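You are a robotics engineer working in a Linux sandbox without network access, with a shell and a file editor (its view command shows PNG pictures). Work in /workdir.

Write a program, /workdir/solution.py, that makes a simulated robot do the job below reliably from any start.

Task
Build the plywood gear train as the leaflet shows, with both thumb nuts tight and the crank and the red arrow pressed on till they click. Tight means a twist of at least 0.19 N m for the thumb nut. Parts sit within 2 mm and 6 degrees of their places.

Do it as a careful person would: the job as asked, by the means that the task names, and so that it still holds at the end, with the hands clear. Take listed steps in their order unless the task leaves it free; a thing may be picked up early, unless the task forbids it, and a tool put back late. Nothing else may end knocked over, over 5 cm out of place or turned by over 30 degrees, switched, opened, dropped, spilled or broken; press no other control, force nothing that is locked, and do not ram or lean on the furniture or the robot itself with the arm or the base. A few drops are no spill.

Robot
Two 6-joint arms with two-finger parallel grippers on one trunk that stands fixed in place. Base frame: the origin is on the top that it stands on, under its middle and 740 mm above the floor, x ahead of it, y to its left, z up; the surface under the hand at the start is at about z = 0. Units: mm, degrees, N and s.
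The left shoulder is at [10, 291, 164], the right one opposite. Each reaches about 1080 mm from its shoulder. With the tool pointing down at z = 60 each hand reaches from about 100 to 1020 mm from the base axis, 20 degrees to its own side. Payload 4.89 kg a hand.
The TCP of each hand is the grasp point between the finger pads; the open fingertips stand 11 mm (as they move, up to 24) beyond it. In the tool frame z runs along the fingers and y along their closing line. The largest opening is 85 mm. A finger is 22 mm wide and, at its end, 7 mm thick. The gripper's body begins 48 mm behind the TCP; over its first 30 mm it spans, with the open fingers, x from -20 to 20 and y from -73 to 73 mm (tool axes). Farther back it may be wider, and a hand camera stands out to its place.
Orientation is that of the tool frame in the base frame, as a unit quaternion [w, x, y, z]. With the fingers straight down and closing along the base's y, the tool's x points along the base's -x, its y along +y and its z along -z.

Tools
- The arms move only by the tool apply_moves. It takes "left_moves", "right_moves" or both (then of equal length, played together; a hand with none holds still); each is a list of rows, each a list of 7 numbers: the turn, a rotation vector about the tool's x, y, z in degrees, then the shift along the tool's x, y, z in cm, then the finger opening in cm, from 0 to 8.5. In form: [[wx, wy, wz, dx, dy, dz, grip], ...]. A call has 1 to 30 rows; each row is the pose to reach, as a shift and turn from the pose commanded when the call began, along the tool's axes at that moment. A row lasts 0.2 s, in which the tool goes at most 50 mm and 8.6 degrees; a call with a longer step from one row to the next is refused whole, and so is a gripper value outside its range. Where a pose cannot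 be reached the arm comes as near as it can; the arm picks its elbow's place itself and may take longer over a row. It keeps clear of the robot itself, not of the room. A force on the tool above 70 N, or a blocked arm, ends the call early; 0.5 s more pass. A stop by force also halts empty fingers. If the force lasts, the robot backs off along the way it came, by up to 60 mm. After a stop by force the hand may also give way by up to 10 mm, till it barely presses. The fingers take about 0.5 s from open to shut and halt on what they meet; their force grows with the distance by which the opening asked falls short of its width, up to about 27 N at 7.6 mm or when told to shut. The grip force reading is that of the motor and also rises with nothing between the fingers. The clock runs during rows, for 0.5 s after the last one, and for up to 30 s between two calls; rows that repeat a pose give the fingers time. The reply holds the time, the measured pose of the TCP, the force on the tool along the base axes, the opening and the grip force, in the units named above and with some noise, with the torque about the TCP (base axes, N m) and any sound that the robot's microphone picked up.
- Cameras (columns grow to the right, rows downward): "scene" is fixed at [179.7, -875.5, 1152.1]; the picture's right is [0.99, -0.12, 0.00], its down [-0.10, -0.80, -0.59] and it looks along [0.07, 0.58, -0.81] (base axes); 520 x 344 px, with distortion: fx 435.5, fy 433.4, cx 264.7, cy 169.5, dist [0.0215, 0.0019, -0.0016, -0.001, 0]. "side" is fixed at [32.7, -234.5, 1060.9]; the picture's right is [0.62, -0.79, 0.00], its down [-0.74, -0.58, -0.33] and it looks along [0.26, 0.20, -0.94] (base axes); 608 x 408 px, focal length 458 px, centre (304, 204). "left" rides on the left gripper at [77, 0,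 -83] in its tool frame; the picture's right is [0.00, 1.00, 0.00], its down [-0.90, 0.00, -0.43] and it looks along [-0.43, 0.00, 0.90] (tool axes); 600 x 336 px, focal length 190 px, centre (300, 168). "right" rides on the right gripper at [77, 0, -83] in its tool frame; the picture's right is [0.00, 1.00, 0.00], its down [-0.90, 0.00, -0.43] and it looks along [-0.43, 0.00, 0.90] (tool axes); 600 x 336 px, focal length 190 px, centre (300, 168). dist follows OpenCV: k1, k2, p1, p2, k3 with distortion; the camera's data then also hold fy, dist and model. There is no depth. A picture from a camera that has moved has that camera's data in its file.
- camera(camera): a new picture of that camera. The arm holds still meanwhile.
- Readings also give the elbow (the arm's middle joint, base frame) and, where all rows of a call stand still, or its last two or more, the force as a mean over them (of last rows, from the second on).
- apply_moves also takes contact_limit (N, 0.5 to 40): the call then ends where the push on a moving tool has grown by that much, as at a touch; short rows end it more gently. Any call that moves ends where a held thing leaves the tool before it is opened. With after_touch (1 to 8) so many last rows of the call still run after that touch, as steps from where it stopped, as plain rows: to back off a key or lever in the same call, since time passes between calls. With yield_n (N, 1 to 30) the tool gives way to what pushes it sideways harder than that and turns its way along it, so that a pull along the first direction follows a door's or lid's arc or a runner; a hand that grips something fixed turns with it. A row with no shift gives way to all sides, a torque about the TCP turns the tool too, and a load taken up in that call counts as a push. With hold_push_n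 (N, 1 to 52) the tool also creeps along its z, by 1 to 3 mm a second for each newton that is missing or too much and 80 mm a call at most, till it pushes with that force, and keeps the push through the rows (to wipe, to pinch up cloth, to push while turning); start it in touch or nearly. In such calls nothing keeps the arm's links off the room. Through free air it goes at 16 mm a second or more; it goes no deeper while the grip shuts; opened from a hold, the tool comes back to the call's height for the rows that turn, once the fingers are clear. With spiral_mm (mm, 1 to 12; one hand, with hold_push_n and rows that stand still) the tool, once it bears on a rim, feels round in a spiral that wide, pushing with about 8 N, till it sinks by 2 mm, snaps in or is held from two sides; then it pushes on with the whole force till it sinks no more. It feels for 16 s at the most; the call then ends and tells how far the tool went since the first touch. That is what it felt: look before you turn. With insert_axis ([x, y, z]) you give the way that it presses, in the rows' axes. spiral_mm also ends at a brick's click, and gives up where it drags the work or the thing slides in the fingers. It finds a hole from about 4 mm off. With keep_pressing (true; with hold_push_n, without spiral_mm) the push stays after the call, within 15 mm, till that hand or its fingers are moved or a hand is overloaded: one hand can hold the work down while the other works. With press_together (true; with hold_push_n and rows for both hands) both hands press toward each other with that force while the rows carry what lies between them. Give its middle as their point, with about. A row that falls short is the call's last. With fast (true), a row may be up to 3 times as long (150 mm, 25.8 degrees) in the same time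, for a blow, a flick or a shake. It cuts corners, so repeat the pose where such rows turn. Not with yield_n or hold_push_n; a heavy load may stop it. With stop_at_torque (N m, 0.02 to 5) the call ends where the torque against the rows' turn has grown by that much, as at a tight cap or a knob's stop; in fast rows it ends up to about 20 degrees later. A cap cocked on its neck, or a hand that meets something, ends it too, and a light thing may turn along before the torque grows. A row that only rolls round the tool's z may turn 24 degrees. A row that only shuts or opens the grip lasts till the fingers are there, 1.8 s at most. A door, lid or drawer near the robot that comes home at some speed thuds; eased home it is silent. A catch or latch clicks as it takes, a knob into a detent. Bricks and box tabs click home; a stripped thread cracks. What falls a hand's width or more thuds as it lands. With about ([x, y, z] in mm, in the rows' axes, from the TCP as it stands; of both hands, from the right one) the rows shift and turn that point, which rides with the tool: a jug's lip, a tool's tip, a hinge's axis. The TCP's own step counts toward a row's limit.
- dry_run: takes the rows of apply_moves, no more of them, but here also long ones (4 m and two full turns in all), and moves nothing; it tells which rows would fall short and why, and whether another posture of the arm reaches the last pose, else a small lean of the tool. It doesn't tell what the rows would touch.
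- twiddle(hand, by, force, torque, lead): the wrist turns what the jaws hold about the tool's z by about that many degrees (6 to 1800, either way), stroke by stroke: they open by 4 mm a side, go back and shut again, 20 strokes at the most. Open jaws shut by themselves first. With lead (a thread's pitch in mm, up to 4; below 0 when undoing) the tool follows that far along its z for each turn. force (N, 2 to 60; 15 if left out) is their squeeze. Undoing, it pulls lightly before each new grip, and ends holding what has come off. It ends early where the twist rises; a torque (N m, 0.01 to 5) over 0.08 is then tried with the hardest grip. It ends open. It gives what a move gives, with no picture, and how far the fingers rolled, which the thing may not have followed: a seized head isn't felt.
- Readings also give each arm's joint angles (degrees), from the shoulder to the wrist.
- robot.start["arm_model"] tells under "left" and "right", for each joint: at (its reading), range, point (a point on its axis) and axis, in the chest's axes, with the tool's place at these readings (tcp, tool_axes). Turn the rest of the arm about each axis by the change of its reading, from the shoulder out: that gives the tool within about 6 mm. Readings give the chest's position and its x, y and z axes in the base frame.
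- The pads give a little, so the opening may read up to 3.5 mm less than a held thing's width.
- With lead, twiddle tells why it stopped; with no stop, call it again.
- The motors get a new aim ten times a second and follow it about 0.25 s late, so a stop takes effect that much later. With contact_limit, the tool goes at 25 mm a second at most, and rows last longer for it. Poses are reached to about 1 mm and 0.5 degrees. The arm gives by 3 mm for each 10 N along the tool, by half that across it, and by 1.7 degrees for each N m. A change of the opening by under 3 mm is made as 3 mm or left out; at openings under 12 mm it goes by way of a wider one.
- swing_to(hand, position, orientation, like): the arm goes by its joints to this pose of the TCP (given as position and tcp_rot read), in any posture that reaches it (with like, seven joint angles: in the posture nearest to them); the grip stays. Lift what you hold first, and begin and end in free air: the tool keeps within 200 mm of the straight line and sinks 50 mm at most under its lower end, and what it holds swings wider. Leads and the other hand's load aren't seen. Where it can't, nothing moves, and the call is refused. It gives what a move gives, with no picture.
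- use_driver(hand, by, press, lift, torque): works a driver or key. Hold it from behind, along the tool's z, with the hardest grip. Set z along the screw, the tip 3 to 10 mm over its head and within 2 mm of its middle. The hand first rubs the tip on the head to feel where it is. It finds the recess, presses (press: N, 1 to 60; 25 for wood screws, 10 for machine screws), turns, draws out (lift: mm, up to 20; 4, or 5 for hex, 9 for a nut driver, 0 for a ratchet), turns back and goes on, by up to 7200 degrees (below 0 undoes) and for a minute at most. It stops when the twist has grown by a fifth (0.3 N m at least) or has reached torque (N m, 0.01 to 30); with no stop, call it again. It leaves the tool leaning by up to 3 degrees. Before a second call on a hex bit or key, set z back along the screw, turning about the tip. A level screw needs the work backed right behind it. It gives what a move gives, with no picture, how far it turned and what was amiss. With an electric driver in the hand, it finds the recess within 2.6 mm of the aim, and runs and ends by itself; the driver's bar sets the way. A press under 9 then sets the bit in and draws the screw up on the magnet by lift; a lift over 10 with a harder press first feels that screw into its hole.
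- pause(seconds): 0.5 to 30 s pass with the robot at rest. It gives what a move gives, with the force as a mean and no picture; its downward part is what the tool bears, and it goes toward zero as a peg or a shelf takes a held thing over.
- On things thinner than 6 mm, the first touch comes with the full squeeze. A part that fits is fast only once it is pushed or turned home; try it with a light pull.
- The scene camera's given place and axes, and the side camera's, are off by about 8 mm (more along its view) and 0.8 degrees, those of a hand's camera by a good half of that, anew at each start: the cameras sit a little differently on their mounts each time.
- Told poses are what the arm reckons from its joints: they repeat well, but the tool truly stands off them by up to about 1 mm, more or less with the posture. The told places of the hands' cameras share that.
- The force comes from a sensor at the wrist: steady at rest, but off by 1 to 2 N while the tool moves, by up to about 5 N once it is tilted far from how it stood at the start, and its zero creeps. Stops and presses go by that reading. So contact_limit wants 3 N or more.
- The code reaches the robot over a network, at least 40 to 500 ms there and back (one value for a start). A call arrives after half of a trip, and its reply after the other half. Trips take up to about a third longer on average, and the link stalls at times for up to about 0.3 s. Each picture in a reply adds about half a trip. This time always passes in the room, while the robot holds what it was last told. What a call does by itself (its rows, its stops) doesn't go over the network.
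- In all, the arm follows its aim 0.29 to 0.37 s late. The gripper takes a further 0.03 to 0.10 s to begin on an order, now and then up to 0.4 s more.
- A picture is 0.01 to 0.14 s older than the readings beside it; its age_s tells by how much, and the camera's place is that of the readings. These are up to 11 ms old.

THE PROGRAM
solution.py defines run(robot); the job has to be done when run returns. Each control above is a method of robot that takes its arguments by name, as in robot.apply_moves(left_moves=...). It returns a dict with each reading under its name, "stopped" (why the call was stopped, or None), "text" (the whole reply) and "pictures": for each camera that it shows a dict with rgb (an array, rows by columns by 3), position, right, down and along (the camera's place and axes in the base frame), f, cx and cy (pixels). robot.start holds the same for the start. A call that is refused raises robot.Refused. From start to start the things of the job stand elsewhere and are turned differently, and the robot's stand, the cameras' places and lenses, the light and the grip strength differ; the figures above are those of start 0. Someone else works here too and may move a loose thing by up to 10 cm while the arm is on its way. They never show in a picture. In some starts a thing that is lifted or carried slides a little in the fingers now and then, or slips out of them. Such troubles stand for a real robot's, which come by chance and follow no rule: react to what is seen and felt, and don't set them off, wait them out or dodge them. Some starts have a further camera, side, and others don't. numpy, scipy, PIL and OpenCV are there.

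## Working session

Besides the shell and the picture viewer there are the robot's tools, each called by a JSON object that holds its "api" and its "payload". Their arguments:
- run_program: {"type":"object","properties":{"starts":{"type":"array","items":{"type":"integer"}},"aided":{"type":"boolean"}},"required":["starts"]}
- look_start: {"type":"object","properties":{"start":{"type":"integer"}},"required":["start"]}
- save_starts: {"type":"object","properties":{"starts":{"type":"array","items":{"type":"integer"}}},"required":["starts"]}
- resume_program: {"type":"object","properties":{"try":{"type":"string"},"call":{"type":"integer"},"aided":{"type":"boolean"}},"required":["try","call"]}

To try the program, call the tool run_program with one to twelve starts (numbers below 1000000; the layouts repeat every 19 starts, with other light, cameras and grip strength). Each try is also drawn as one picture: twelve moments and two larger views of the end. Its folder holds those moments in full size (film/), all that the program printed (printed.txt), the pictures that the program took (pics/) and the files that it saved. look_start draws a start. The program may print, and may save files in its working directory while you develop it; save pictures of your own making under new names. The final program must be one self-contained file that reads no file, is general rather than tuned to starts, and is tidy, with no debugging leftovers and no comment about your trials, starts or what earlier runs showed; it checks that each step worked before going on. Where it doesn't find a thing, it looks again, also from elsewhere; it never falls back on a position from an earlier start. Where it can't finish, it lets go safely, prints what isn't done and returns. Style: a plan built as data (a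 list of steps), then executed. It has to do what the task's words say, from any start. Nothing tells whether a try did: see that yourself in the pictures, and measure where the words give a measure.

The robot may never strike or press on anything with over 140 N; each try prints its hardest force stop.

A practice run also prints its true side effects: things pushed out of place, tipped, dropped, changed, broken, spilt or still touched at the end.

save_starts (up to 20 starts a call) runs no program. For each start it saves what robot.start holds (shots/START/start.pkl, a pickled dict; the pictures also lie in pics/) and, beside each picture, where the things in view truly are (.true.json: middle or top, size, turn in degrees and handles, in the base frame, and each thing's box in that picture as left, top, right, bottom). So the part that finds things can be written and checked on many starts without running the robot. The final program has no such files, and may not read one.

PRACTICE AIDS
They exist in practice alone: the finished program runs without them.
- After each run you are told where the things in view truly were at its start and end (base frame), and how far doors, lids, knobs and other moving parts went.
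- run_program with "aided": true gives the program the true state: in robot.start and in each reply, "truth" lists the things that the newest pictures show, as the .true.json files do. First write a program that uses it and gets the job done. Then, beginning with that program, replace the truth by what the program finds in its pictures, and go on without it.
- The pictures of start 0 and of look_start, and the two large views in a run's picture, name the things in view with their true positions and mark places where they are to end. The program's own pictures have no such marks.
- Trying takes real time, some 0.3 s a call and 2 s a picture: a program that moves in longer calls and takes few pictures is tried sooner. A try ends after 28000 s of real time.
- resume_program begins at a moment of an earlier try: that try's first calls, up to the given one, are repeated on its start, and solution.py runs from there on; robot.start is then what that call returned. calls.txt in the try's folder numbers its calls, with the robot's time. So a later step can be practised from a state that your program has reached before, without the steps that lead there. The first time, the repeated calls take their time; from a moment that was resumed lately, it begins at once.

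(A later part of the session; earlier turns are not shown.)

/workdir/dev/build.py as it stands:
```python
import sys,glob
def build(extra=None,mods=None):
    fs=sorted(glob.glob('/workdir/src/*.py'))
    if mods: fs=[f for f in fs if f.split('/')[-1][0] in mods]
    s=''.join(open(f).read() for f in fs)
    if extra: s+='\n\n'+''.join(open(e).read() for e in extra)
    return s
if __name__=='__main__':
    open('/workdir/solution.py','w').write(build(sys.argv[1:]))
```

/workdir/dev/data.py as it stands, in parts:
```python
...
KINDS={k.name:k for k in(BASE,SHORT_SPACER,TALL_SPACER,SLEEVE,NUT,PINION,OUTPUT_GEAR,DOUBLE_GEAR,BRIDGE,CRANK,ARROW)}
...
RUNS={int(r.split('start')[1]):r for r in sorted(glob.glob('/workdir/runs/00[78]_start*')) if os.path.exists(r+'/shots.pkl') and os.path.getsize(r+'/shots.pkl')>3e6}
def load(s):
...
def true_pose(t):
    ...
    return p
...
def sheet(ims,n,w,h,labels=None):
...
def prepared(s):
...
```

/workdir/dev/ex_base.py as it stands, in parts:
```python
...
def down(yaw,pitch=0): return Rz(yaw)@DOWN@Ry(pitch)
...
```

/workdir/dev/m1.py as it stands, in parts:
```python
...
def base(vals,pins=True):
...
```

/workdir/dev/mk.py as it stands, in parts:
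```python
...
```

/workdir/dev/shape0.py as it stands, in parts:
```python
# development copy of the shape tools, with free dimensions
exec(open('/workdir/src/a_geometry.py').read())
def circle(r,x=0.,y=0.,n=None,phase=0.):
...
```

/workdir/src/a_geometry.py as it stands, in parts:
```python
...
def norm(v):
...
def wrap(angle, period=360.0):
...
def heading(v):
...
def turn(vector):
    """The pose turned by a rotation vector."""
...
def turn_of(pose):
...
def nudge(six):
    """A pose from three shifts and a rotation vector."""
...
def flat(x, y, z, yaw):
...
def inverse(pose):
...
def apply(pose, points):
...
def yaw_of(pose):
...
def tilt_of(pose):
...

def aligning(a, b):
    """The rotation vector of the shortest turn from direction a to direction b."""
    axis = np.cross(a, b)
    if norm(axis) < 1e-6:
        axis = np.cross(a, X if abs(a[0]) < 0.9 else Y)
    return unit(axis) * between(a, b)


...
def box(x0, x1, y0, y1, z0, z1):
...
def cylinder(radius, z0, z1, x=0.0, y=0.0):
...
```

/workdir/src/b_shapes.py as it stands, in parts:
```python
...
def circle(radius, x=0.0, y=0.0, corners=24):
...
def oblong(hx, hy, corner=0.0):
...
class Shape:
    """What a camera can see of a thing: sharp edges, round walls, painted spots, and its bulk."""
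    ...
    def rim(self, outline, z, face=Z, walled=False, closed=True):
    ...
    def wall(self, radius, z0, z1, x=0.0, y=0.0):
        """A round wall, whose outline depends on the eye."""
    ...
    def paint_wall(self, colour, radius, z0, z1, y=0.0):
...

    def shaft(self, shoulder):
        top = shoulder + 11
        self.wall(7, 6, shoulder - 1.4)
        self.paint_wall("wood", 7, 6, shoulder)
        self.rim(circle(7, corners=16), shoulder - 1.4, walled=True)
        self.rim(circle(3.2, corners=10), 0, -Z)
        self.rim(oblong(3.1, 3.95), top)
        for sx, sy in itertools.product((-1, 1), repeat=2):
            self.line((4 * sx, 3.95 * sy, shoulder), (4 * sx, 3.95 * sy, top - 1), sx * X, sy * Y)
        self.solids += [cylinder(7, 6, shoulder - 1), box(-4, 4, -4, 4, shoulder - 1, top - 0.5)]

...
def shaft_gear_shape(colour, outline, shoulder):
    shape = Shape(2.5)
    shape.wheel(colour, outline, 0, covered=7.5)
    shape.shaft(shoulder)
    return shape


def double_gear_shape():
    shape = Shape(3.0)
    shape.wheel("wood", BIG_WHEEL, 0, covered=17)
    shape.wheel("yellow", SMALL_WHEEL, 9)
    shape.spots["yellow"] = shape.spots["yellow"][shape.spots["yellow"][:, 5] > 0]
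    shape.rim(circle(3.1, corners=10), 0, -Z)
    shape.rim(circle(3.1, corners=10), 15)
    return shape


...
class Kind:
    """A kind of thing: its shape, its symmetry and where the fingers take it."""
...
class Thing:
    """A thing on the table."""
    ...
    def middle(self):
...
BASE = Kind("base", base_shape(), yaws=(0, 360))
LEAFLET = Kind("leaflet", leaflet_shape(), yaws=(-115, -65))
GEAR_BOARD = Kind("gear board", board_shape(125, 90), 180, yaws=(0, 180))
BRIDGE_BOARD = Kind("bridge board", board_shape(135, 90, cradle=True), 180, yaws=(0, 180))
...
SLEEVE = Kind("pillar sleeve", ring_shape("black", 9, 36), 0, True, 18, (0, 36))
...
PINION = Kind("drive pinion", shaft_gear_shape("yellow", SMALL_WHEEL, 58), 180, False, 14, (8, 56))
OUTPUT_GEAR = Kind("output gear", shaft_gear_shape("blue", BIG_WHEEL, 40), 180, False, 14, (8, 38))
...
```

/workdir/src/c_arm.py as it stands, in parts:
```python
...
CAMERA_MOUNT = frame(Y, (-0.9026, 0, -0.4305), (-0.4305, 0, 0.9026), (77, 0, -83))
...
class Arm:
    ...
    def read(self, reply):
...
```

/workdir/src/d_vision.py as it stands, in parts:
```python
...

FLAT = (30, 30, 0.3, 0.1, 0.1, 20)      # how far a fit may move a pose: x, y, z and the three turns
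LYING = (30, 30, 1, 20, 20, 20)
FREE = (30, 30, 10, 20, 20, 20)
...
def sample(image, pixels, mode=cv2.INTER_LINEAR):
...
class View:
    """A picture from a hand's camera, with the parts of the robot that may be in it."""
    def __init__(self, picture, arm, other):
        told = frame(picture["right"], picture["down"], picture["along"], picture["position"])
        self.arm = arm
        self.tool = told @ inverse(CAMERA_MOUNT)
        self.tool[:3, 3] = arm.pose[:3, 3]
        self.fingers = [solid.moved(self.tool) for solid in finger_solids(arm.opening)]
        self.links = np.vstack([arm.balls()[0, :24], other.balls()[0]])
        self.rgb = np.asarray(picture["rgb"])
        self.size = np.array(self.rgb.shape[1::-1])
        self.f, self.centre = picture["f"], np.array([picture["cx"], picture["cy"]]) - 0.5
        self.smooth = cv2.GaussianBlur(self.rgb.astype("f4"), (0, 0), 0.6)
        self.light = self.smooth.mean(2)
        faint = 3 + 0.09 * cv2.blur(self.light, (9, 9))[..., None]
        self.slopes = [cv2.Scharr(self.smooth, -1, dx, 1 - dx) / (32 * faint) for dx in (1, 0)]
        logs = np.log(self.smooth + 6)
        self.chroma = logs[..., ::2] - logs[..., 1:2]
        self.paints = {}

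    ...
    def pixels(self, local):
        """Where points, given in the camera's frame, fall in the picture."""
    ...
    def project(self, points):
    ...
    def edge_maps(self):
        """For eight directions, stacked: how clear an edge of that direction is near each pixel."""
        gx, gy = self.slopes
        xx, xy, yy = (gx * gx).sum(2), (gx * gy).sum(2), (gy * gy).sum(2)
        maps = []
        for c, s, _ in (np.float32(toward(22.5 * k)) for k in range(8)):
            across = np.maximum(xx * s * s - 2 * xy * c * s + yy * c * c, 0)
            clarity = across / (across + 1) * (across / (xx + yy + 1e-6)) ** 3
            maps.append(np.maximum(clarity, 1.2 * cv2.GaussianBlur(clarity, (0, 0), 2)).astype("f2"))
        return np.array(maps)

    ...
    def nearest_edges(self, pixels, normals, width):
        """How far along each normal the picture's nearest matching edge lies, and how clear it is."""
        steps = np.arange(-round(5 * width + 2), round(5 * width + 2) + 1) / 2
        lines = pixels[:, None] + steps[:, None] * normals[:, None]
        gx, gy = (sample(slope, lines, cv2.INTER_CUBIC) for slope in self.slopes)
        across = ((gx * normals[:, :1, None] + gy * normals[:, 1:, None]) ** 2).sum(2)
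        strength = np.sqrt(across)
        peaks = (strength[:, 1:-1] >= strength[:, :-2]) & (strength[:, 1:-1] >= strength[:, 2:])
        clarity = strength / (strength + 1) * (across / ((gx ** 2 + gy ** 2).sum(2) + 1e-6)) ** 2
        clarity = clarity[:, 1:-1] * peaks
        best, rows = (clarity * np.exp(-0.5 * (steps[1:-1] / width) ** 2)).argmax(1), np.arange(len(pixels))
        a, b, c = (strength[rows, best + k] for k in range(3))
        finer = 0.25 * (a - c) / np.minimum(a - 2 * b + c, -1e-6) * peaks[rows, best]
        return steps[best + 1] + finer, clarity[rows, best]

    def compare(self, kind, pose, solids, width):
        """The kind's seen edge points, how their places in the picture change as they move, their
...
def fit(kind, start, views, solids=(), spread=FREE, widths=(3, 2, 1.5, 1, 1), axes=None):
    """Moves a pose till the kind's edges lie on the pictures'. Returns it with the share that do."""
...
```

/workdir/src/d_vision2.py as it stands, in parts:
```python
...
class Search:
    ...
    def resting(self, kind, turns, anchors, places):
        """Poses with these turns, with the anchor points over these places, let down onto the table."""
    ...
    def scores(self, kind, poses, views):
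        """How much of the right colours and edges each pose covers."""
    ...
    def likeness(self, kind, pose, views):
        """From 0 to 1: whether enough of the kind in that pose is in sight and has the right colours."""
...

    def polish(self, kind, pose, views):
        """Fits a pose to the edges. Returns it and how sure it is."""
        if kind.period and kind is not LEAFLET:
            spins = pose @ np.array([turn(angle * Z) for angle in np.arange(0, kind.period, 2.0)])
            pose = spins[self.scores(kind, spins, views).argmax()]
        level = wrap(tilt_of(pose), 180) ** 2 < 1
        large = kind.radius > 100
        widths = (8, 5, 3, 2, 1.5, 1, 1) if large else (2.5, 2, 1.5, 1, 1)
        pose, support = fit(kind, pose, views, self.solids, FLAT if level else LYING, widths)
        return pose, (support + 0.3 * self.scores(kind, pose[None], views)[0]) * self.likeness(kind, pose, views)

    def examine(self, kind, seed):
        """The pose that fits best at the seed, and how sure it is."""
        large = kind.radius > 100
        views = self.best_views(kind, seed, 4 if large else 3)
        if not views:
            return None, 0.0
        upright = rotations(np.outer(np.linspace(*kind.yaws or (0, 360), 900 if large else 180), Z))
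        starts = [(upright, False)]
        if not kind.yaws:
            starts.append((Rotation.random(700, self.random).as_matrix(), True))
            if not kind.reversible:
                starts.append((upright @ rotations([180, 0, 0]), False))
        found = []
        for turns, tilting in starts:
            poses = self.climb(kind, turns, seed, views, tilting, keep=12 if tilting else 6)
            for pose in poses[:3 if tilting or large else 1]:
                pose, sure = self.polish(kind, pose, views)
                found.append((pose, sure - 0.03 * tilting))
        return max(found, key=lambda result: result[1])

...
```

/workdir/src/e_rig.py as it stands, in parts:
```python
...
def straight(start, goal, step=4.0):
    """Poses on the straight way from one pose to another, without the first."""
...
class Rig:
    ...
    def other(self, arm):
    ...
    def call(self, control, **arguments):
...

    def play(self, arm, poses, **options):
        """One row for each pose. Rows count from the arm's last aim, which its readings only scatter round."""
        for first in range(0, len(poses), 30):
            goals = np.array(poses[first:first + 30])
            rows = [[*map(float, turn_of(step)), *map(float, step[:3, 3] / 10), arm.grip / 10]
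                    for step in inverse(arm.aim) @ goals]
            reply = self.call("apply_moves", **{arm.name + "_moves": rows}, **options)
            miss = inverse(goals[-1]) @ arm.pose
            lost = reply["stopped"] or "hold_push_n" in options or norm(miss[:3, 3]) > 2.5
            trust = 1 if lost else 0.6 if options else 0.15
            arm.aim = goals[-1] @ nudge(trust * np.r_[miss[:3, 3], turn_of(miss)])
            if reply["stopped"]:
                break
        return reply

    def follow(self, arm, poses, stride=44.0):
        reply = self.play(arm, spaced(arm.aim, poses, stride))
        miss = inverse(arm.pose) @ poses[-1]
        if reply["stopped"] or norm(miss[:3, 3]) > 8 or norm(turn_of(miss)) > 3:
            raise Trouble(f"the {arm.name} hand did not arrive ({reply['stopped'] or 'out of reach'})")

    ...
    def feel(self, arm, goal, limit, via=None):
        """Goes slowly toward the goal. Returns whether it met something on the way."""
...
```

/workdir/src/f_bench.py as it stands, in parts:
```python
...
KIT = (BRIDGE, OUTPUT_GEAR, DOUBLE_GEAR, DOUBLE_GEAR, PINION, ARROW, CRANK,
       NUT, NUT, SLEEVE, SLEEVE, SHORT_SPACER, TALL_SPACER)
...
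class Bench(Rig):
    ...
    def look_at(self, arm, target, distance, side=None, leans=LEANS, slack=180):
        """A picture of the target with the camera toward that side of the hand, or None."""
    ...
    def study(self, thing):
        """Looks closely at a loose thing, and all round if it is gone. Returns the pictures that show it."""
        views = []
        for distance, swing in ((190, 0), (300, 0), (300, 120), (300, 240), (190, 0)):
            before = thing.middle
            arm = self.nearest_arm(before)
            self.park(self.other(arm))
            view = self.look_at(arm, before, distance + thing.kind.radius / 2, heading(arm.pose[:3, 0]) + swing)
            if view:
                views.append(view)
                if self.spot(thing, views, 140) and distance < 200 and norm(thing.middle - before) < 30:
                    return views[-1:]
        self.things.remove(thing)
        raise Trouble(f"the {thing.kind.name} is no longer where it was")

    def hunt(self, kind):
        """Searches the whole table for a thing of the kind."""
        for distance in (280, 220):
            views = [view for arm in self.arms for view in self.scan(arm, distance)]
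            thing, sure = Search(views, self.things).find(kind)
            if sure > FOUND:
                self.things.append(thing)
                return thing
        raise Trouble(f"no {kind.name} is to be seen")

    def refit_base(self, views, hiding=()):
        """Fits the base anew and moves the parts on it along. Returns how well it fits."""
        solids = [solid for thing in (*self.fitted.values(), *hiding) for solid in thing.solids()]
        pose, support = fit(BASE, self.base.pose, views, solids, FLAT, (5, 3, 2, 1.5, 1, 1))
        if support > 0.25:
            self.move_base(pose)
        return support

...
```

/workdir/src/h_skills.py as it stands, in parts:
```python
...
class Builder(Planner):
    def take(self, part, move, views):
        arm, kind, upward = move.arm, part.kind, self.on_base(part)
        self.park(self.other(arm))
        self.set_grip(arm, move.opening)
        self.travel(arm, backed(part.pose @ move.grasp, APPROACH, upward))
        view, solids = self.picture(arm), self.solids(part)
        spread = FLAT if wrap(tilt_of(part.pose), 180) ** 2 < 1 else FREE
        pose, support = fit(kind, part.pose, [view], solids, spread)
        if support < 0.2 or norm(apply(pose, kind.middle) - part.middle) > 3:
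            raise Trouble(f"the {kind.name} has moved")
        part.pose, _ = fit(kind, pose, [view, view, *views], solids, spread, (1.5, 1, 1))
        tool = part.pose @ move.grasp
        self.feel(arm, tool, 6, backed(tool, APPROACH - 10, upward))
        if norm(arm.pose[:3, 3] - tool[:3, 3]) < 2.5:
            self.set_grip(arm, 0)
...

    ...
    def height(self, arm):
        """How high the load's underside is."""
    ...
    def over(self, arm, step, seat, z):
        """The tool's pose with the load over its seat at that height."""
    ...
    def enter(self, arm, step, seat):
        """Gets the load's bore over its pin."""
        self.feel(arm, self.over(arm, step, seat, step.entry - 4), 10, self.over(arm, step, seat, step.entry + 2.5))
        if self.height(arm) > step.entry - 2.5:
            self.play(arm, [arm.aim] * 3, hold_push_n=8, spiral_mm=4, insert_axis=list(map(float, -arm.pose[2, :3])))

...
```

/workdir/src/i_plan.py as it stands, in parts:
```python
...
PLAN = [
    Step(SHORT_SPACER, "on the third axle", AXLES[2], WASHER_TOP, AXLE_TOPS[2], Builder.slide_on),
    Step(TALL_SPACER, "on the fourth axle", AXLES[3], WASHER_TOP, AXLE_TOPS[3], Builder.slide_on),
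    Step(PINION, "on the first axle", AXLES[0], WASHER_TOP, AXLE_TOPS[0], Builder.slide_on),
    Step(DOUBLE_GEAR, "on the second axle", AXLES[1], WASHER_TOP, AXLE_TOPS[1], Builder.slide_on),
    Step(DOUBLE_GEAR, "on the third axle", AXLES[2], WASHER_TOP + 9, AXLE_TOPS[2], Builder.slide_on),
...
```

```bash
cd /workdir; grep -v '^  #.* w[0-9.]* $' runs/010_start23/log.txt | grep -v '^  File\|^    [a-z~^]' | cut -c1-330 | head -120
```

```text
=== step 3 the double gear on the second axle call 149 clock 0
 spot 152 True double gear c[220.84 175.27   7.72] yaw 136.9 tilt 0.0 ~err[-0.2  0.3 -0.3] yaw -43 tilt 0
 move left direct lean 0/0 worth 2.24 open 50 goal [327.51 167.72  22.28] tilt 0
   felt False miss [-0.24 -0.48  0.21] [-0.1   0.06 -0.08] 
TROUBLE in attempt : the fingers did not close on the double gear as they should
 spot 162 True double gear c[215.48 251.66   7.57] yaw -41.9 tilt 0.0 ~err[-0.5 -0.3 -0.4] yaw -42 tilt 0
 spot 165 True double gear c[215.54 251.78   7.56] yaw -41.9 tilt 0.0 ~err[-0.5 -0.2 -0.4] yaw -42 tilt 0
 spot 169 True double gear c[215.44 251.81   7.51] yaw -41.9 tilt 0.0 ~err[-0.6 -0.2 -0.5] yaw -42 tilt 0
 spot 173 True double gear c[215.5  251.92   7.47] yaw -41.9 tilt 0.0 ~err[-0.5 -0.1 -0.5] yaw -42 tilt 0
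 spot 176 True double gear c[215.44 251.94   7.49] yaw -41.9 tilt 0.0 ~err[-0.6 -0.1 -0.5] yaw -42 tilt 0
 move left direct lean 10/10 worth 1.96 open 50 goal [327.51 167.72  22.28] tilt 0
   felt False miss [-0.62 -0.12  0.15] [-0.11  0.22  0.01] 
 load 186 sup 0.7 d [-0.07  0.34 -0.03] [ 0.02  0.1  -0.23] double gear c[327.17 168.63 116.04] yaw 87.7 tilt 0.2 ~err[-0.8 -0.4  0. ] yaw 88 tilt 1
 base sup 0.62 d [-0.35  0.2 ] -0.01  0.1 ~err[-0.7  0.7  0.4] yaw -92 tilt 0
   felt False miss [ 0.43  0.79 -0.25] [ 0.33  0.18 -0.08] h 68.14
 load 189 sup 0.7 d [ 0.03  0.02 -0.  ] [ 0.    0.18 -0.04] double gear c[327.65 168.61  75.75] yaw 87.7 tilt 0.4 ~err[-0.4 -0.4  0.8] yaw 88 tilt 1
 base sup 0.66 d [ 0.19 -0.55] -0.01  0.1 ~err[-0.5  0.1  0.4] yaw -92 tilt 0
   felt False miss [-0.16  0.29 -0.09] [ 0.07 -0.2  -0.07] h 58.29
  #191 328s  l11 contact=6 p[327.9 164.1  54. ] F[ 0.9 -0.2  1. ] T[ 0.06  0.16 -0.02] w34.1 stopped in row 11 (left hand): the force on the tool changed by as much as was asked; the commanded pose now lies on the row's line, as far along as the tool got
   felt True miss [ 0.34 -0.28  2.55] [ 0.03 -0.08 -0.06] h 22.39
 base sup 0.66 d [-0.03  0.35] -0.01  0.1 ~err[-0.5  0.5  0.2] yaw -92 tilt 0
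 done 0.6789551806861852 local [0.01 0.06 0.06] spin 0.0 double gear c[327.4  167.73  29.57] yaw 87.7 tilt 0.1 ~err[-0.6  0.7 -0.4] yaw 88 tilt 0
=== step 4 the double gear on the third axle call 195 clock 331.6
 spot 198 True double gear c[354.69 445.67  23.37] yaw -74.3 tilt 0.0 ~err[-0.3  0.7 -0.6] yaw -74 tilt 0
 move left direct lean 0/0 worth 2.24 open 50 goal [325.62 125.18  31.02] tilt 0
   felt False miss [ 0.25  0.4  -0.69] [ 0.38  0.14 -0.08] 
 load 208 sup 0.64 d [ 0.15  0.42 -0.01] [ 0.02 -0.37 -0.13] double gear c[324.88 125.7  116.54] yaw -92.4 tilt 0.6 ~err[-0.1  0.7  0.5] yaw -92 tilt 0
 base sup 0.66 d [ 0.07 -0.31] -0.01  0.1 ~err[-0.4  0.2  0.3] yaw -92 tilt 0
   felt False miss [-1.01 -0.23  0.47] [ 0.11 -0.11  0.05] h 68.74
 load 211 sup 0.64 d [0.05 0.01 0.01] [ 0.03  0.25 -0.02] double gear c[324.63 124.63  76.32] yaw -92.3 tilt 0.3 ~err[-0.4  0.6  0.3] yaw -92 tilt 0
 base sup 0.65 d [0.05 0.03] 0.03  0.1 ~err[-0.4  0.2  0.2] yaw -92 tilt 0
   felt False miss [ 0.55 -0.1   0.42] [0.14 0.13 0.06] h 58.62
  #213 364s  l9 contact=6 p[326.2 125.1  61.1] F[0.4 0.7 1.6] T[-0.06  0.08  0.01] w34.1 stopped in row 9 (left hand): the force on the tool changed by as much as was asked; the commanded pose now lies on the row's line, as far along as the tool got
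   felt True miss [0.32 0.26 2.59] [-0.03 -0.03  0.04] h 31.22
 base sup 0.67 d [-0.16  0.13] -0.05  0.1 ~err[-0.5  0.3  0.2] yaw -92 tilt 0
 done 0.662292197344585 local [-0.02  0.03 -0.43] spin 0.0 double gear c[325.62 125.03  38.07] yaw -92.3 tilt 0.1 ~err[-0.4  0.  -0.9] yaw -92 tilt 0
=== step 5 the output gear on the fourth axle call 217 clock 367.3
 spot 220 True output gear c[223.85 547.39  41.11] yaw 88.0 tilt 0.0 ~err[-0.2  0.4  0.1] yaw 128 tilt 0
 move left direct lean 10/10 worth 2.06 open 30 goal [323.84  82.45  39.98] tilt 0
   felt False miss [-0.33 -0.01 -0.79] [-0.07  0.02  0.05] 
 load 231 sup 0.54 d [ 0.13  0.25 -0.05] [-0.   -0.11  0.08] output gear c[323.14  82.64 133.5 ] yaw -92.4 tilt 0.1 ~err[0.1 0.6 0.5] yaw -52 tilt 0
 base sup 0.67 d [0.03 0.17] -0.03  0.1 ~err[-0.5  0.5  0.3] yaw -92 tilt 0
   felt False miss [0.28 0.38 0.07] [ 0.02 -0.19 -0.07] h 64.85
 load 234 sup 0.53 d [ 0.04  0.02 -0.06] [ 0.03 -0.15  0.1 ] output gear c[324.    83.1   90.15] yaw -92.5 tilt 0.2 ~err[0.  0.1 0.2] yaw -53 tilt 0
 base sup 0.69 d [0.18 0.35] 0.01  0.1 ~err[-0.3  0.8  0.3] yaw -92 tilt 0
   felt False miss [-0.26 -0.15 -0.02] [-0.33  0.09  0.17] h 54.80
  #236 408s  l6 contact=6 p[323.7  81.5  78.6] F[0.8 0.4 2.3] T[-0.07  0.1   0.01] w13.7 stopped in row 6 (left hand): the force on the tool changed by as much as was asked; the commanded pose now lies on the row's line, as far along as the tool got
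   felt True miss [0.29 0.04 2.49] [-0.12  0.03  0.11] h 40.30
 base sup 0.66 d [-0.15 -0.54] -0.04  0.1 ~err[-0.5  0.3  0.4] yaw -92 tilt 0
 done 0.5305509198576969 local [-0.   -0.03  0.15] spin -0.1 output gear c[323.82  82.49  65.63] yaw -92.5 tilt 0.1 ~err[-0.2 -0.5  0.6] yaw -53 tilt 0
=== step 6 the pillar sleeve on the first post call 240 clock 411.6
 spot 244 True pillar sleeve c[425.9  -81.08  17.66] yaw -159.4 tilt 0.0 ~err[-0.1 -0.1 -0.3] yaw -149 tilt 0
 move right direct lean 0/0 worth 2.29 open 34 goal [331.21 258.11  20.32] tilt 0
   felt False miss [0.03 0.04 0.31] [-0.18 -0.24 -0.07] 
 load 255 sup 0.5 d [-0.06 -0.19  0.04] [-0.01 -0.63 -0.02] pillar sleeve c[330.78 258.01 127.59] yaw -77.2 tilt 0.6 ~err[-0.2  0.  -0.4] yaw -71 tilt 0
 base sup 0.54 d [0.08 0.23] 0.01  0.1 ~err[-0.4  0.5  0.4] yaw -92 tilt 0
   felt False miss [0.11 0.13 1.13] [0.03 0.36 0.06] h 81.50
 load 258 sup 0.57 d [-0.06 -0.15  0.01] [-0.   -0.2  -0.01] pillar sleeve c[331.24 258.43  99.48] yaw -77.6 tilt 0.1 ~err[-0.8 -0.6 -0.5] yaw -71 tilt 1
 base sup 0.57 d [0.16 0.02] 0.14  0.1 ~err[-0.3  0.6  0.5] yaw -92 tilt 0
   felt False miss [0.27 0.01 1.9 ] [-0.13 -0.    0.19] h 72.28
  #260 461s  r3 hold_pu=8 spiral_=4 insert_=[-0.01 -0.    1.  ] p[331.5 257.4  54.8] F[0.2 0.3 1.1] T[-0.07  0.08  0.01] w16.8 the right tool went since the first touch: [-0.2, -0.5, -52.6] | stopped in row 3 (right hand): it sank and bears again, or is held from two sides; the commanded pose is now the measured one
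   felt False miss [-0.    0.12  1.45] [ 0.    0.   -0.03] h 19.49
 base sup 0.56 d [0.07 0.04] -0.02  0.1 ~err[-0.2  0.6  0.5] yaw -92 tilt 0
 done 0.33092292317249666 local [0.   0.02 0.05] spin 0.0 pillar sleeve c[331.32 258.41  38.46] yaw -77.3 tilt 0.1 ~err[0.3 0.4 0.5] yaw -70 tilt 0
=== step 7 the pillar sleeve on the second post call 265 clock 465.7
 spot 268 True pillar sleeve c[289.88 -97.63  32.76] yaw 109.9 tilt 178.4 ~err[-0.1 -0.6 -1.2] yaw 27 tilt 0
 move right direct lean 2/0 worth 2.31 open 34 goal [322.34  34.8   56.5 ] tilt 180
TROUBLE in attempt : the pillar sleeve has moved
 spot 275 True pillar sleeve c[289.64 -96.87  32.61] yaw 109.9 tilt 178.3 ~err[-0.4  0.1 -1.4] yaw 27 tilt 0
 move right direct lean 2/0 worth 2.31 open 34 goal [322.34  34.8   56.5 ] tilt 180
TROUBLE in attempt : the pillar sleeve has moved
 spot 282 True pillar sleeve c[290.73 -97.08  32.4 ] yaw 109.9 tilt 178.9 ~err[ 0.7 -0.1 -1.6] yaw 27 tilt 0
 move right direct lean 1/0 worth 2.31 open 34 goal [322.34  34.8   56.5 ] tilt 180
TROUBLE in attempt : the pillar sleeve has moved
 spot 289 True pillar sleeve c[289.69 -96.37  32.11] yaw 109.9 tilt 178.6 ~err[-0.3  0.6 -1.9] yaw 27 tilt 0
 move right direct lean 1/0 worth 2.31 open 34 goal [322.34  34.8   56.5 ] tilt 180
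TROUBLE in attempt : the pillar sleeve has moved
TROUBLE in carry_out : the pillar sleeve has moved
Traceback (most recent call last):
<run_path>.Trouble: the pillar sleeve has moved
END clock 504.4 cpu 11
```

```bash
cd /workdir && ls runs/010_start23/pics | head -20 | tr '\n' ' '; head -3 runs/010_start23/calls.txt; cat > dev/rv.py <<'E'
# reload the views of a run
exec(open('/workdir/dev/data.py').read())
ALLKINDS={k.name:k for k in(BASE,LEAFLET,GEAR_BOARD,BRIDGE_BOARD,*KIT)}
class Stub:
    class Refused(Exception): pass
    def __init__(s,n): s.start=pickle.load(open(f'/workdir/shots/{n%19}/start.pkl','rb'))
class Run:
    def __init__(s,name):
        s.name=name; s.dir='/workdir/runs/'+name; s.d=pickle.load(open(s.dir+'/spy.pkl','rb')); s.meta={m['n']:m for m in s.d['views']}; s.stub=Stub(int(name.split('start')[1]))
        s.files=sorted(f for f in glob.glob(s.dir+'/pics/*.png') if ('left' in f or 'right' in f) and not os.path.basename(f).startswith('000'))
        s.files.sort(key=lambda f:int(os.path.basename(f).split('_')[0])); s.files=dict(zip(s.meta,s.files[-len(s.meta):]))
    def bench(s,n):
        st=s.meta[n]['state']; b=Builder(s.stub)
        b.things=[Thing(ALLKINDS[k],np.array(p)) for k,p in st['things']]; b.base=b.things[0] if b.things else None; b.left=st['left']; b.walls=[box(-500,900,b.left,b.left+50,0,1500)]
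        b.fitted={PLAN[i]:b.things[j] for i,j in st['fitted'].items()}
        for a,d in zip(b.arms,st['arms']):
            a.mount,a.cast,a.home,a.grip,a.hold,a.pose,a.opening=d['mount'],d['cast'],d['home'],d['grip'],d['hold'],d['pose'],d['opening']; a.aim=a.pose; a.load=None if d['load'] is None else b.things[d['load']]
        return b
    def view(s,n,b=None):
        m=s.meta[n]; c=s.bench(n); arm=c.arms[m['cam']=='right']; cam=m['tool']@CAMERA_MOUNT
        p=dict(rgb=cv2.imread(s.files[n])[...,::-1].copy(),right=cam[:3,0],down=cam[:3,1],along=cam[:3,2],position=cam[:3,3],f=m['f'],cx=m['centre'][0]+.5,cy=m['centre'][1]+.5)
        v=View(p,arm,c.other(arm)); v.n=n; v.truth=m['truth']; v.tag=m['tag']; v.b=c
        if b: v.arm=b.arms[m['cam']=='right']
        return v
    def near(s,v,kind,place):
        return min((t for t in v.b.things if t.kind is kind),key=lambda t:norm(t.middle[:2]-place[:2]))
def zoom(v,centre,items=(),k=6,size=240,stretch=False):
    u=v.project(np.array(centre,float)[None])[0]; M=np.array([[k,0,size/2-k*u[0]],[0,k,size/2-k*u[1]]],float)
    im=cv2.warpAffine(v.rgb[...,::-1].copy(),M,(size,size),flags=cv2.INTER_CUBIC)
    if stretch: im=cv2.normalize(im,None,0,255,cv2.NORM_MINMAX)
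    for kind,p in items:
        pts,_,off,tr=v.compare(kind,p,[],1)
        if len(pts):
            for q,w in zip(v.project(pts),tr): cv2.circle(im,tuple(np.round(M@[*q,1]).astype(int).tolist()),1,(255,0,255) if w>.2 else (255,255,0),-1)
    return im
E
cat > /tmp/a.py <<'E'
exec(open('/workdir/dev/rv.py').read())
R=Run('010_start23'); ims=[];lab=[]
for n in R.meta:
    if n>=244 and n<285:
        v=R.view(n); t=R.near(v,SLEEVE,np.array([290,-97]) if n>265 else np.array([426,-81]) if n<253 else np.array([331,258])); p=v.tool@v.arm.hold if v.arm.load else t.pose
        ims.append(zoom(v,apply(p,SLEEVE.middle),[(SLEEVE,p)],k=4)); lab.append('%d %s'%(n,v.tag[-1]))
for n in (220,226,227,231,234):
    if n in R.meta:
        v=R.view(n); t=R.near(v,OUTPUT_GEAR,np.zeros(2)); p=v.tool@v.arm.hold if v.arm.load else t.pose
        ims.append(zoom(v,apply(p,(0,0,45)),[],k=6)); lab.append('%d %s'%(n,v.tag[-1]))
cv2.imwrite('/workdir/v/a.png',sheet(ims,7,240,240,lab))
E
python /tmp/a.py
```

```text
177_left.json 177_left.png 180_left.json 180_left.png 184_left.json 184_left.png 191_left.json 191_left.png 194_left.json 194_left.png 199_left.json 199_left.png 203_left.json 203_left.png 206_left.json 206_left.png 211_left.json 211_left.png 218_left.json 218_left.png 1 1.0 s apply_moves
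2 2.3 s apply_moves
3 5.5 s apply_moves
```

View /workdir/v/a.png

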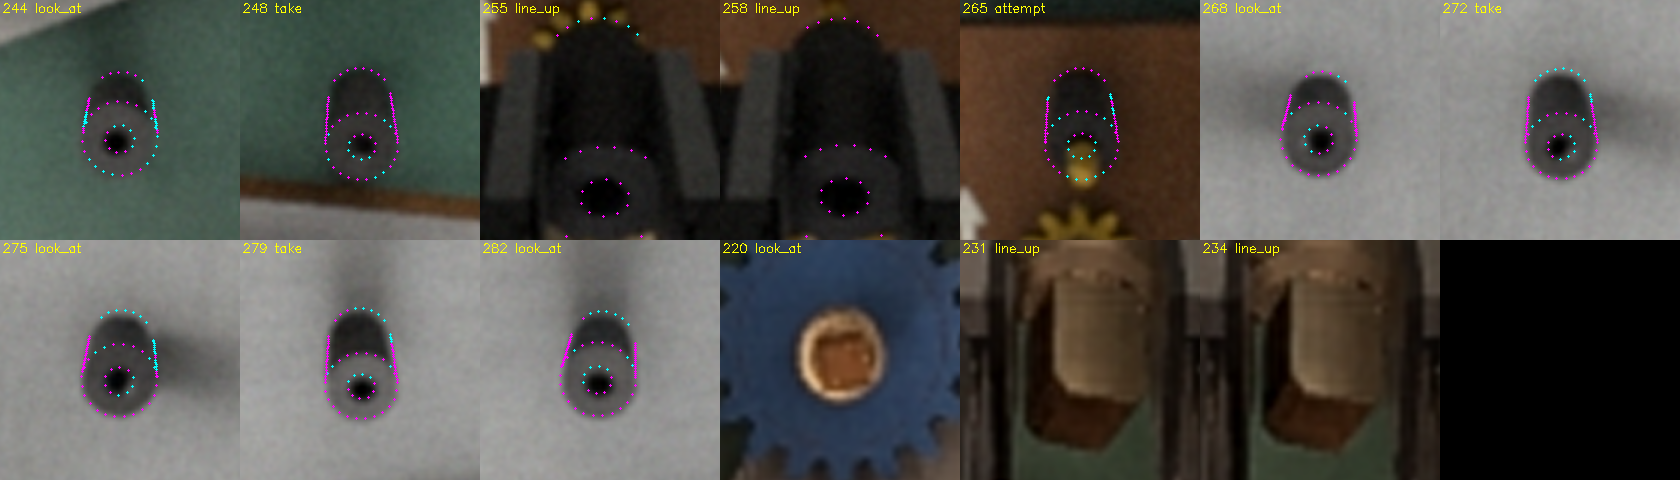

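```bash
cd /workdir && export OMP_NUM_THREADS=1 OPENBLAS_NUM_THREADS=1 && python - <<'E'
p='/workdir/src/d_vision.py'
s=open(p).read()
s=s.replace('''        faint = 3 + 0.09 * cv2.blur(self.light, (9, 9))[..., None]
        self.slopes = [cv2.Scharr(self.smooth, -1, dx, 1 - dx) / (32 * faint) for dx in (1, 0)]
''','''        linear = cv2.GaussianBlur((self.rgb.astype("f4") + 8) ** GAMMA, (0, 0), 0.6)
        self.slopes = [cv2.Scharr(linear, -1, dx, 1 - dx) / 32 for dx in (1, 0)]
        level = cv2.blur(linear, (9, 9)) ** (1 / GAMMA)
        self.faint = (2.3 + 0.09 * level.mean(2, keepdims=True)) * GAMMA * level ** (GAMMA - 1)
''')
s=s.replace('''        gx, gy = self.slopes
''','''        gx, gy = (slope / self.faint for slope in self.slopes)
''')
s=s.replace('''        gx, gy = (sample(slope, lines, cv2.INTER_CUBIC) for slope in self.slopes)
''','''        faint = sample(self.faint, pixels[:, None]) + 1e-3
        gx, gy = (sample(slope, lines, cv2.INTER_CUBIC) / faint for slope in self.slopes)
''')
s=s.replace('''FLAT = (30''','''GAMMA = 2.2                             # edges lie truest in linear light
FLAT = (30''')
open(p,'w').write(s)
E
cat > dev/c9.py <<'E'
exec(open('/workdir/dev/data.py').read())
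import multiprocessing as mp
def one(a):
    global GAMMA
    s,GAMMA=a; A,V,T=prepared(s); out=[]
    for t in T:
        k=KINDS[t['name']]; p=true_pose(t)
        if p is None or k.radius>100: continue
        vs=[v for v in V if v.tag==t['name'] and norm(v.project(np.array([t['centre']]))[0]-(300,130))<40]
        if not vs: continue
        q,sup=fit(k,p,vs[:1],[],(30,30,30,.1,.1,20),(2,1.5,1,1,1))
        q2,sup2=fit(k,p,vs[:1],[],FLAT,(2,1.5,1,1,1))
        out.append((k.name+('+board' if t['foot_top_z'][0]>10 else ''),(q-p)[2,3],sup2,s))
    return out
if __name__=='__main__':
  with mp.Pool(2) as P:
    for g in (1,1.6,2.2):
        O=sum(P.map(one,[(s,g) for s in sorted(RUNS)]),[])
        print(g,'rms z %.2f sup %.3f'%(np.sqrt(np.mean([o[1]**2 for o in O])),np.mean([o[2] for o in O])))
        print('  ','; '.join('%s %d %.1f±%.1f s%.2f'%(n,len(z),np.mean(z,0)[0],np.std(z,0)[0],np.mean(z,0)[1]) for n in sorted({o[0] for o in O}) for z in [[o[1:3] for o in O if o[0]==n]]))
E
timeout 560 python dev/c9.py
```

```text
1 rms z 2.56 sup 0.574
   arrow 8 1.3±1.6 s0.55; arrow+board 1 -2.1±0.0 s0.50; crank+board 9 0.3±0.7 s0.49; double gear 6 1.4±0.9 s0.65; double gear+board 11 0.6±0.5 s0.64; drive pinion 6 2.3±1.7 s0.45; drive pinion+board 1 -0.1±0.0 s0.51; output gear 2 0.2±0.4 s0.48; output gear+board 3 0.4±0.7 s0.50; pillar sleeve 10 -1.5±1.0 s0.54; pillar sleeve+board 9 -2.9±1.3 s0.66; short spacer 7 0.8±0.8 s0.60; short spacer+board 3 -0.2±1.4 s0.50; tall spacer+board 10 2.5±1.2 s0.61; thumb nut 15 -4.0±2.1 s0.59; thumb nut+board 1 -4.9±0.0 s0.56
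1.6 rms z 2.29 sup 0.585
   arrow 8 -0.2±1.0 s0.58; arrow+board 1 -1.6±0.0 s0.52; crank+board 9 1.6±0.9 s0.48; double gear 6 0.9±0.5 s0.68; double gear+board 11 0.3±0.3 s0.66; drive pinion 6 1.1±1.3 s0.46; drive pinion+board 1 -0.2±0.0 s0.50; output gear 2 -0.7±0.4 s0.48; output gear+board 3 0.3±0.4 s0.50; pillar sleeve 10 -0.5±0.8 s0.56; pillar sleeve+board 9 -1.5±0.9 s0.68; short spacer 7 0.7±0.9 s0.61; short spacer+board 3 0.6±1.1 s0.52; tall spacer+board 10 1.7±0.7 s0.64; thumb nut 15 -4.7±1.7 s0.57; thumb nut+board 1 -3.1±0.0 s0.58
2.2 rms z 2.48 sup 0.577
   arrow 8 -1.6±0.8 s0.56; arrow+board 1 -1.2±0.0 s0.50; crank+board 9 2.7±1.2 s0.46; double gear 6 0.4±0.3 s0.68; double gear+board 11 0.0±0.2 s0.67; drive pinion 6 -0.2±1.2 s0.46; drive pinion+board 1 -0.2±0.0 s0.48; output gear 2 -1.7±0.5 s0.46; output gear+board 3 0.3±0.0 s0.49; pillar sleeve 10 0.5±0.7 s0.56; pillar sleeve+board 9 -0.4±0.7 s0.68; short spacer 7 0.6±1.1 s0.60; short spacer+board 3 1.5±0.9 s0.51; tall spacer+board 10 1.0±0.5 s0.66; thumb nut 15 -5.3±1.5 s0.54; thumb nut+board 1 -1.4±0.0 s0.56
```

```bash
cd /workdir && sed -n '263,267p' runs/010_start23/calls.txt; python - <<'E'
p='/workdir/src/d_vision.py'
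s=open(p).read()
s=s.replace("GAMMA = 2.2 ","GAMMA = 2.0 ")
open(p,'w').write(s)

p='/workdir/src/a_geometry.py'
s=open(p).read()
s=s.replace('''def aligning(''','''def off_level(pose):
    """The tilt from upright or from upside down."""
    return abs(wrap(tilt_of(pose), 180))


def aligning(''')
open(p,'w').write(s)

p='/workdir/src/d_vision2.py'
s=open(p).read()
a=s.index('    def polish('); b=s.index('    def examine(')
s=s[:a]+'''    def polish(self, kind, pose, views):
        """Fits a pose to the edges, level if it is nearly so. Returns it and how sure it is."""
        widths = (8, 5, 3, 2, 1.5, 1, 1) if kind.radius > 100 else (2.5, 2, 1.5, 1, 1)
        if off_level(pose) > 4:
            pose, support = fit(kind, pose, views, self.solids, LYING, widths)
        if off_level(pose) <= 4:
            level = turn(aligning(pose[:3, 2], Z * np.sign(pose[2, 2]))) @ pose
            pose = self.resting(kind, level[None, :3, :3], kind.middle, apply(pose, kind.middle)[:2])[0]
            pose, support = fit(kind, pose, views, self.solids, FLAT, widths)
        return pose, (support + 0.3 * self.scores(kind, pose[None], views)[0]) * self.likeness(kind, pose, views)

    def spun(self, kind, pose, views):
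        """The pose turned about its axis to where it fits best."""
        if kind is LEAFLET or not kind.period:
            return pose
        spins = pose @ np.array([turn(angle * Z) for angle in np.arange(0, kind.period, 2.0)])
        return spins[self.scores(kind, spins, views).argmax()]

'''+s[b:]
s=s.replace("pose, sure = self.polish(kind, pose, views)","pose, sure = self.polish(kind, self.spun(kind, pose, views), views)")
s=s.replace("found.append((pose, sure - 0.03 * tilting))","found.append((pose, sure - 0.03 * (off_level(pose) > 4)))")
s=s.replace("FLAT = (30, 30, 0.3, 0.1, 0.1, 20)","FLAT = (30, 30, 0.3, 0.1, 0.1, 20)")
open(p,'w').write(s)

p='/workdir/src/b_shapes.py'
s=open(p).read()
s=s.replace('''def double_gear_shape():''','''def square_shape():
    """The end of a shaft, from its shoulder up."""
    shape = Shape(1.2)
    shape.shaft(0, -8)
    return shape


def double_gear_shape():''')
s=s.replace('''    def shaft(self, shoulder):
        top = shoulder + 11
        self.wall(7, 6, shoulder - 1.4)
        self.paint_wall("wood", 7, 6, shoulder)
''','''    def shaft(self, shoulder, foot):
        top = shoulder + 11
        self.wall(7, foot, shoulder - 1.4)
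        self.paint_wall("wood", 7, foot, shoulder)
''')
s=s.replace('''        self.rim(circle(3.2, corners=10), 0, -Z)
        self.rim(oblong(3.1''','''        self.rim(oblong(3.1''')
s=s.replace("[cylinder(7, 6, shoulder - 1), box","[cylinder(7, foot, shoulder - 1), box")
s=s.replace('''    shape.shaft(shoulder)
''','''    shape.rim(circle(3.2, corners=10), 0, -Z)
    shape.shaft(shoulder, 6)
''')
s+='''SQUARE = Kind("square", square_shape())
TOOTH = {PINION: 36, OUTPUT_GEAR: 20}       # the turn from tooth to tooth of the gears that end in a square
'''
open(p,'w').write(s)

p='/workdir/src/f_bench.py'
s=open(p).read()
s=s.replace('''                    return views[-1:]
''','''                    return [view, *self.read_square(arm, thing)]
''')
s=s.replace('''    def hunt(self, kind):''','''    def read_square(self, arm, gear):
        """A gear looks alike from tooth to tooth; a very close look at its square tells which tooth is which."""
        if gear.kind not in TOOTH:
            return []
        top = apply(gear.pose, (gear.kind.height - 5) * Z)
        views = [self.look_at(arm, top, 115, heading(arm.pose[:3, 0]) + swing, (-20, -10, 0, 10, 20, 30)) for swing in (0, 60)]
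        views = [view for view in views if view]
        return views

    def hunt(self, kind):''')
s=s.replace('''        pose, support = fit(BASE, self.base.pose, views''','''        level = flat(*self.base.pose[:2, 3], 0, yaw_of(self.base.pose))
        pose, support = fit(BASE, level, views''')
open(p,'w').write(s)

p='/workdir/src/e_rig.py'
s=open(p).read()
a=s.index('    def play('); b=s.index('    def follow(')
s=s[:a]+'''    def play(self, arm, poses, **options):
        """One row for each pose. Rows count from the arm's last aim, which its readings only scatter round."""
        for first in range(0, len(poses), 30):
            goals = np.array(poses[first:first + 30])
            rows = [[*map(float, turn_of(step)), *map(float, step[:3, 3] / 10), arm.grip / 10]
                    for step in inverse(arm.aim) @ goals]
            reply = self.call("apply_moves", **{arm.name + "_moves": rows}, **options)
            aim = goals[-1]
            if reply["stopped"]:
                line = np.vstack([straight(a, b, 0.1) for a, b in zip([arm.aim, *goals], goals)])
                aim = line[np.linalg.norm(line[:, :3, 3] - arm.pose[:3, 3], axis=1).argmin()]
            miss = inverse(aim) @ arm.pose
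            lost = "hold_push_n" in options or norm(miss[:3, 3]) > 2.5 or norm(turn_of(miss)) > 2
            arm.aim = aim @ nudge((1 if lost else 0.4 if options else 0.15) * np.r_[miss[:3, 3], turn_of(miss)])
            if reply["stopped"]:
                break
        return reply

'''+s[b:]
open(p,'w').write(s)

p='/workdir/src/h_skills.py'
s=open(p).read()
s=s.replace("FLAT if wrap(tilt_of(part.pose), 180) ** 2 < 1 else FREE","FLAT if off_level(part.pose) < 4 else FREE")
s=s.replace('''        self.feel(arm, self.over(arm, step, seat, step.entry - 4), 10, self.over(arm, step, seat, step.entry + 2.5))
        if self.height(arm) > step.entry - 2.5:
''','''        met = self.feel(arm, self.over(arm, step, seat, step.entry - 6), 10, self.over(arm, step, seat, step.entry + 3))
        if met and self.height(arm) > step.entry - 2.5:
''')
open(p,'w').write(s)
E
python dev/mk.py 010_start23 7
```

```text
263 464.6 s apply_moves
264 465.7 s pause
265 465.8 s camera
266 468.6 s apply_moves
267 469.7 s pause
resume 010_start23 call 265
```

{"api": "resume_program", "payload": {"try": "010_start23", "call": 265, "aided": true}}

```text
start 23: the program ran to its end; ended at 989 s after 151 calls; force stops 0; side effects: none; picture: runs/011_start23/film.png
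truly, at the start (base frame, mm): gear train base middle [327.0, 146.0, 37.0], turned -92.0 degrees; drive pinion middle [445.0, 550.0, 34.0], turned -106.0 degrees; double gear middle [355.0, 445.0, 24.0], turned -74.0 degrees; double gear middle [221.0, 175.0, 8.0], turned -43.0 degrees; output gear middle [224.0, 547.0, 41.0], turned 128.0 degrees; short spacer middle [311.0, 519.0, 21.0], turned 174.0 degrees; tall spacer middle [290.0, 469.0, 25.0], turned -49.0 degrees; pillar sleeve middle [426.0, -81.0, 18.0], turned -149.0 degrees; pillar sleeve middle [290.0, -97.0, 34.0], turned 27.0 degrees; bridge plate middle [368.0, -152.0, 28.0], turned -91.0 degrees; thumb nut middle [322.0, -327.0, 6.0], turned -65.0 degrees; thumb nut middle [200.0, -172.0, 6.0], turned 50.0 degrees; crank middle [291.0, -163.0, 27.0], turned -103.0 degrees; arrow middle [206.0, -59.0, 6.0], turned 163.0 degrees; gear train leaflet middle [589.0, 197.0, 133.0], turned -94.0 degrees; bridge parts board middle [306.0, -151.0, 13.0], turned -91.0 degrees
truly, at the end (base frame, mm): gear train base middle [325.0, 146.0, 37.0], turned -93.0 degrees; drive pinion middle [328.0, 210.0, 56.0], turned 84.0 degrees; double gear middle [324.0, 125.0, 39.0], turned -95.0 degrees; double gear middle [326.0, 167.0, 30.0], turned 88.0 degrees; output gear middle [322.0, 82.0, 65.0], turned -53.0 degrees; pillar sleeve middle [330.0, 258.0, 38.0], turned -71.0 degrees; pillar sleeve middle [319.0, 34.0, 38.0], turned 108.0 degrees; bridge plate middle [324.0, 146.0, 59.0], turned -93.0 degrees; thumb nut middle [320.0, 34.0, 68.0], turned -38.0 degrees; thumb nut middle [330.0, 258.0, 68.0], turned -47.0 degrees; crank middle [263.0, 250.0, 11.0], turned -167.0 degrees; arrow middle [206.0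, -59.0, 6.0], turned 163.0 degrees; gear parts board middle [312.0, 433.0, 8.0], turned -87.0 degrees; gear train leaflet middle [589.0, 197.0, 133.0], turned -94.0 degrees; bridge parts board middle [306.0, -151.0, 13.0], turned -91.0 degrees
EXC Trouble('neither hand can take the crank where it lies')
['=== step 11 the crank on the drive pinion call 372 clock 919.3'] ['TROUBLE in attempt : the right hand did not arrive (out of reach)', 'TROUBLE in attempt : the right hand did not arrive (out of reach)', 'TROUBLE in attempt : neither hand can take the crank where it lies', 'TROUBLE in attempt : neither hand can take the crank where it lies', 'TROUBLE in carry_out : neither hand can take the crank where it lies', 'END clock 988.5 cpu 8']
```

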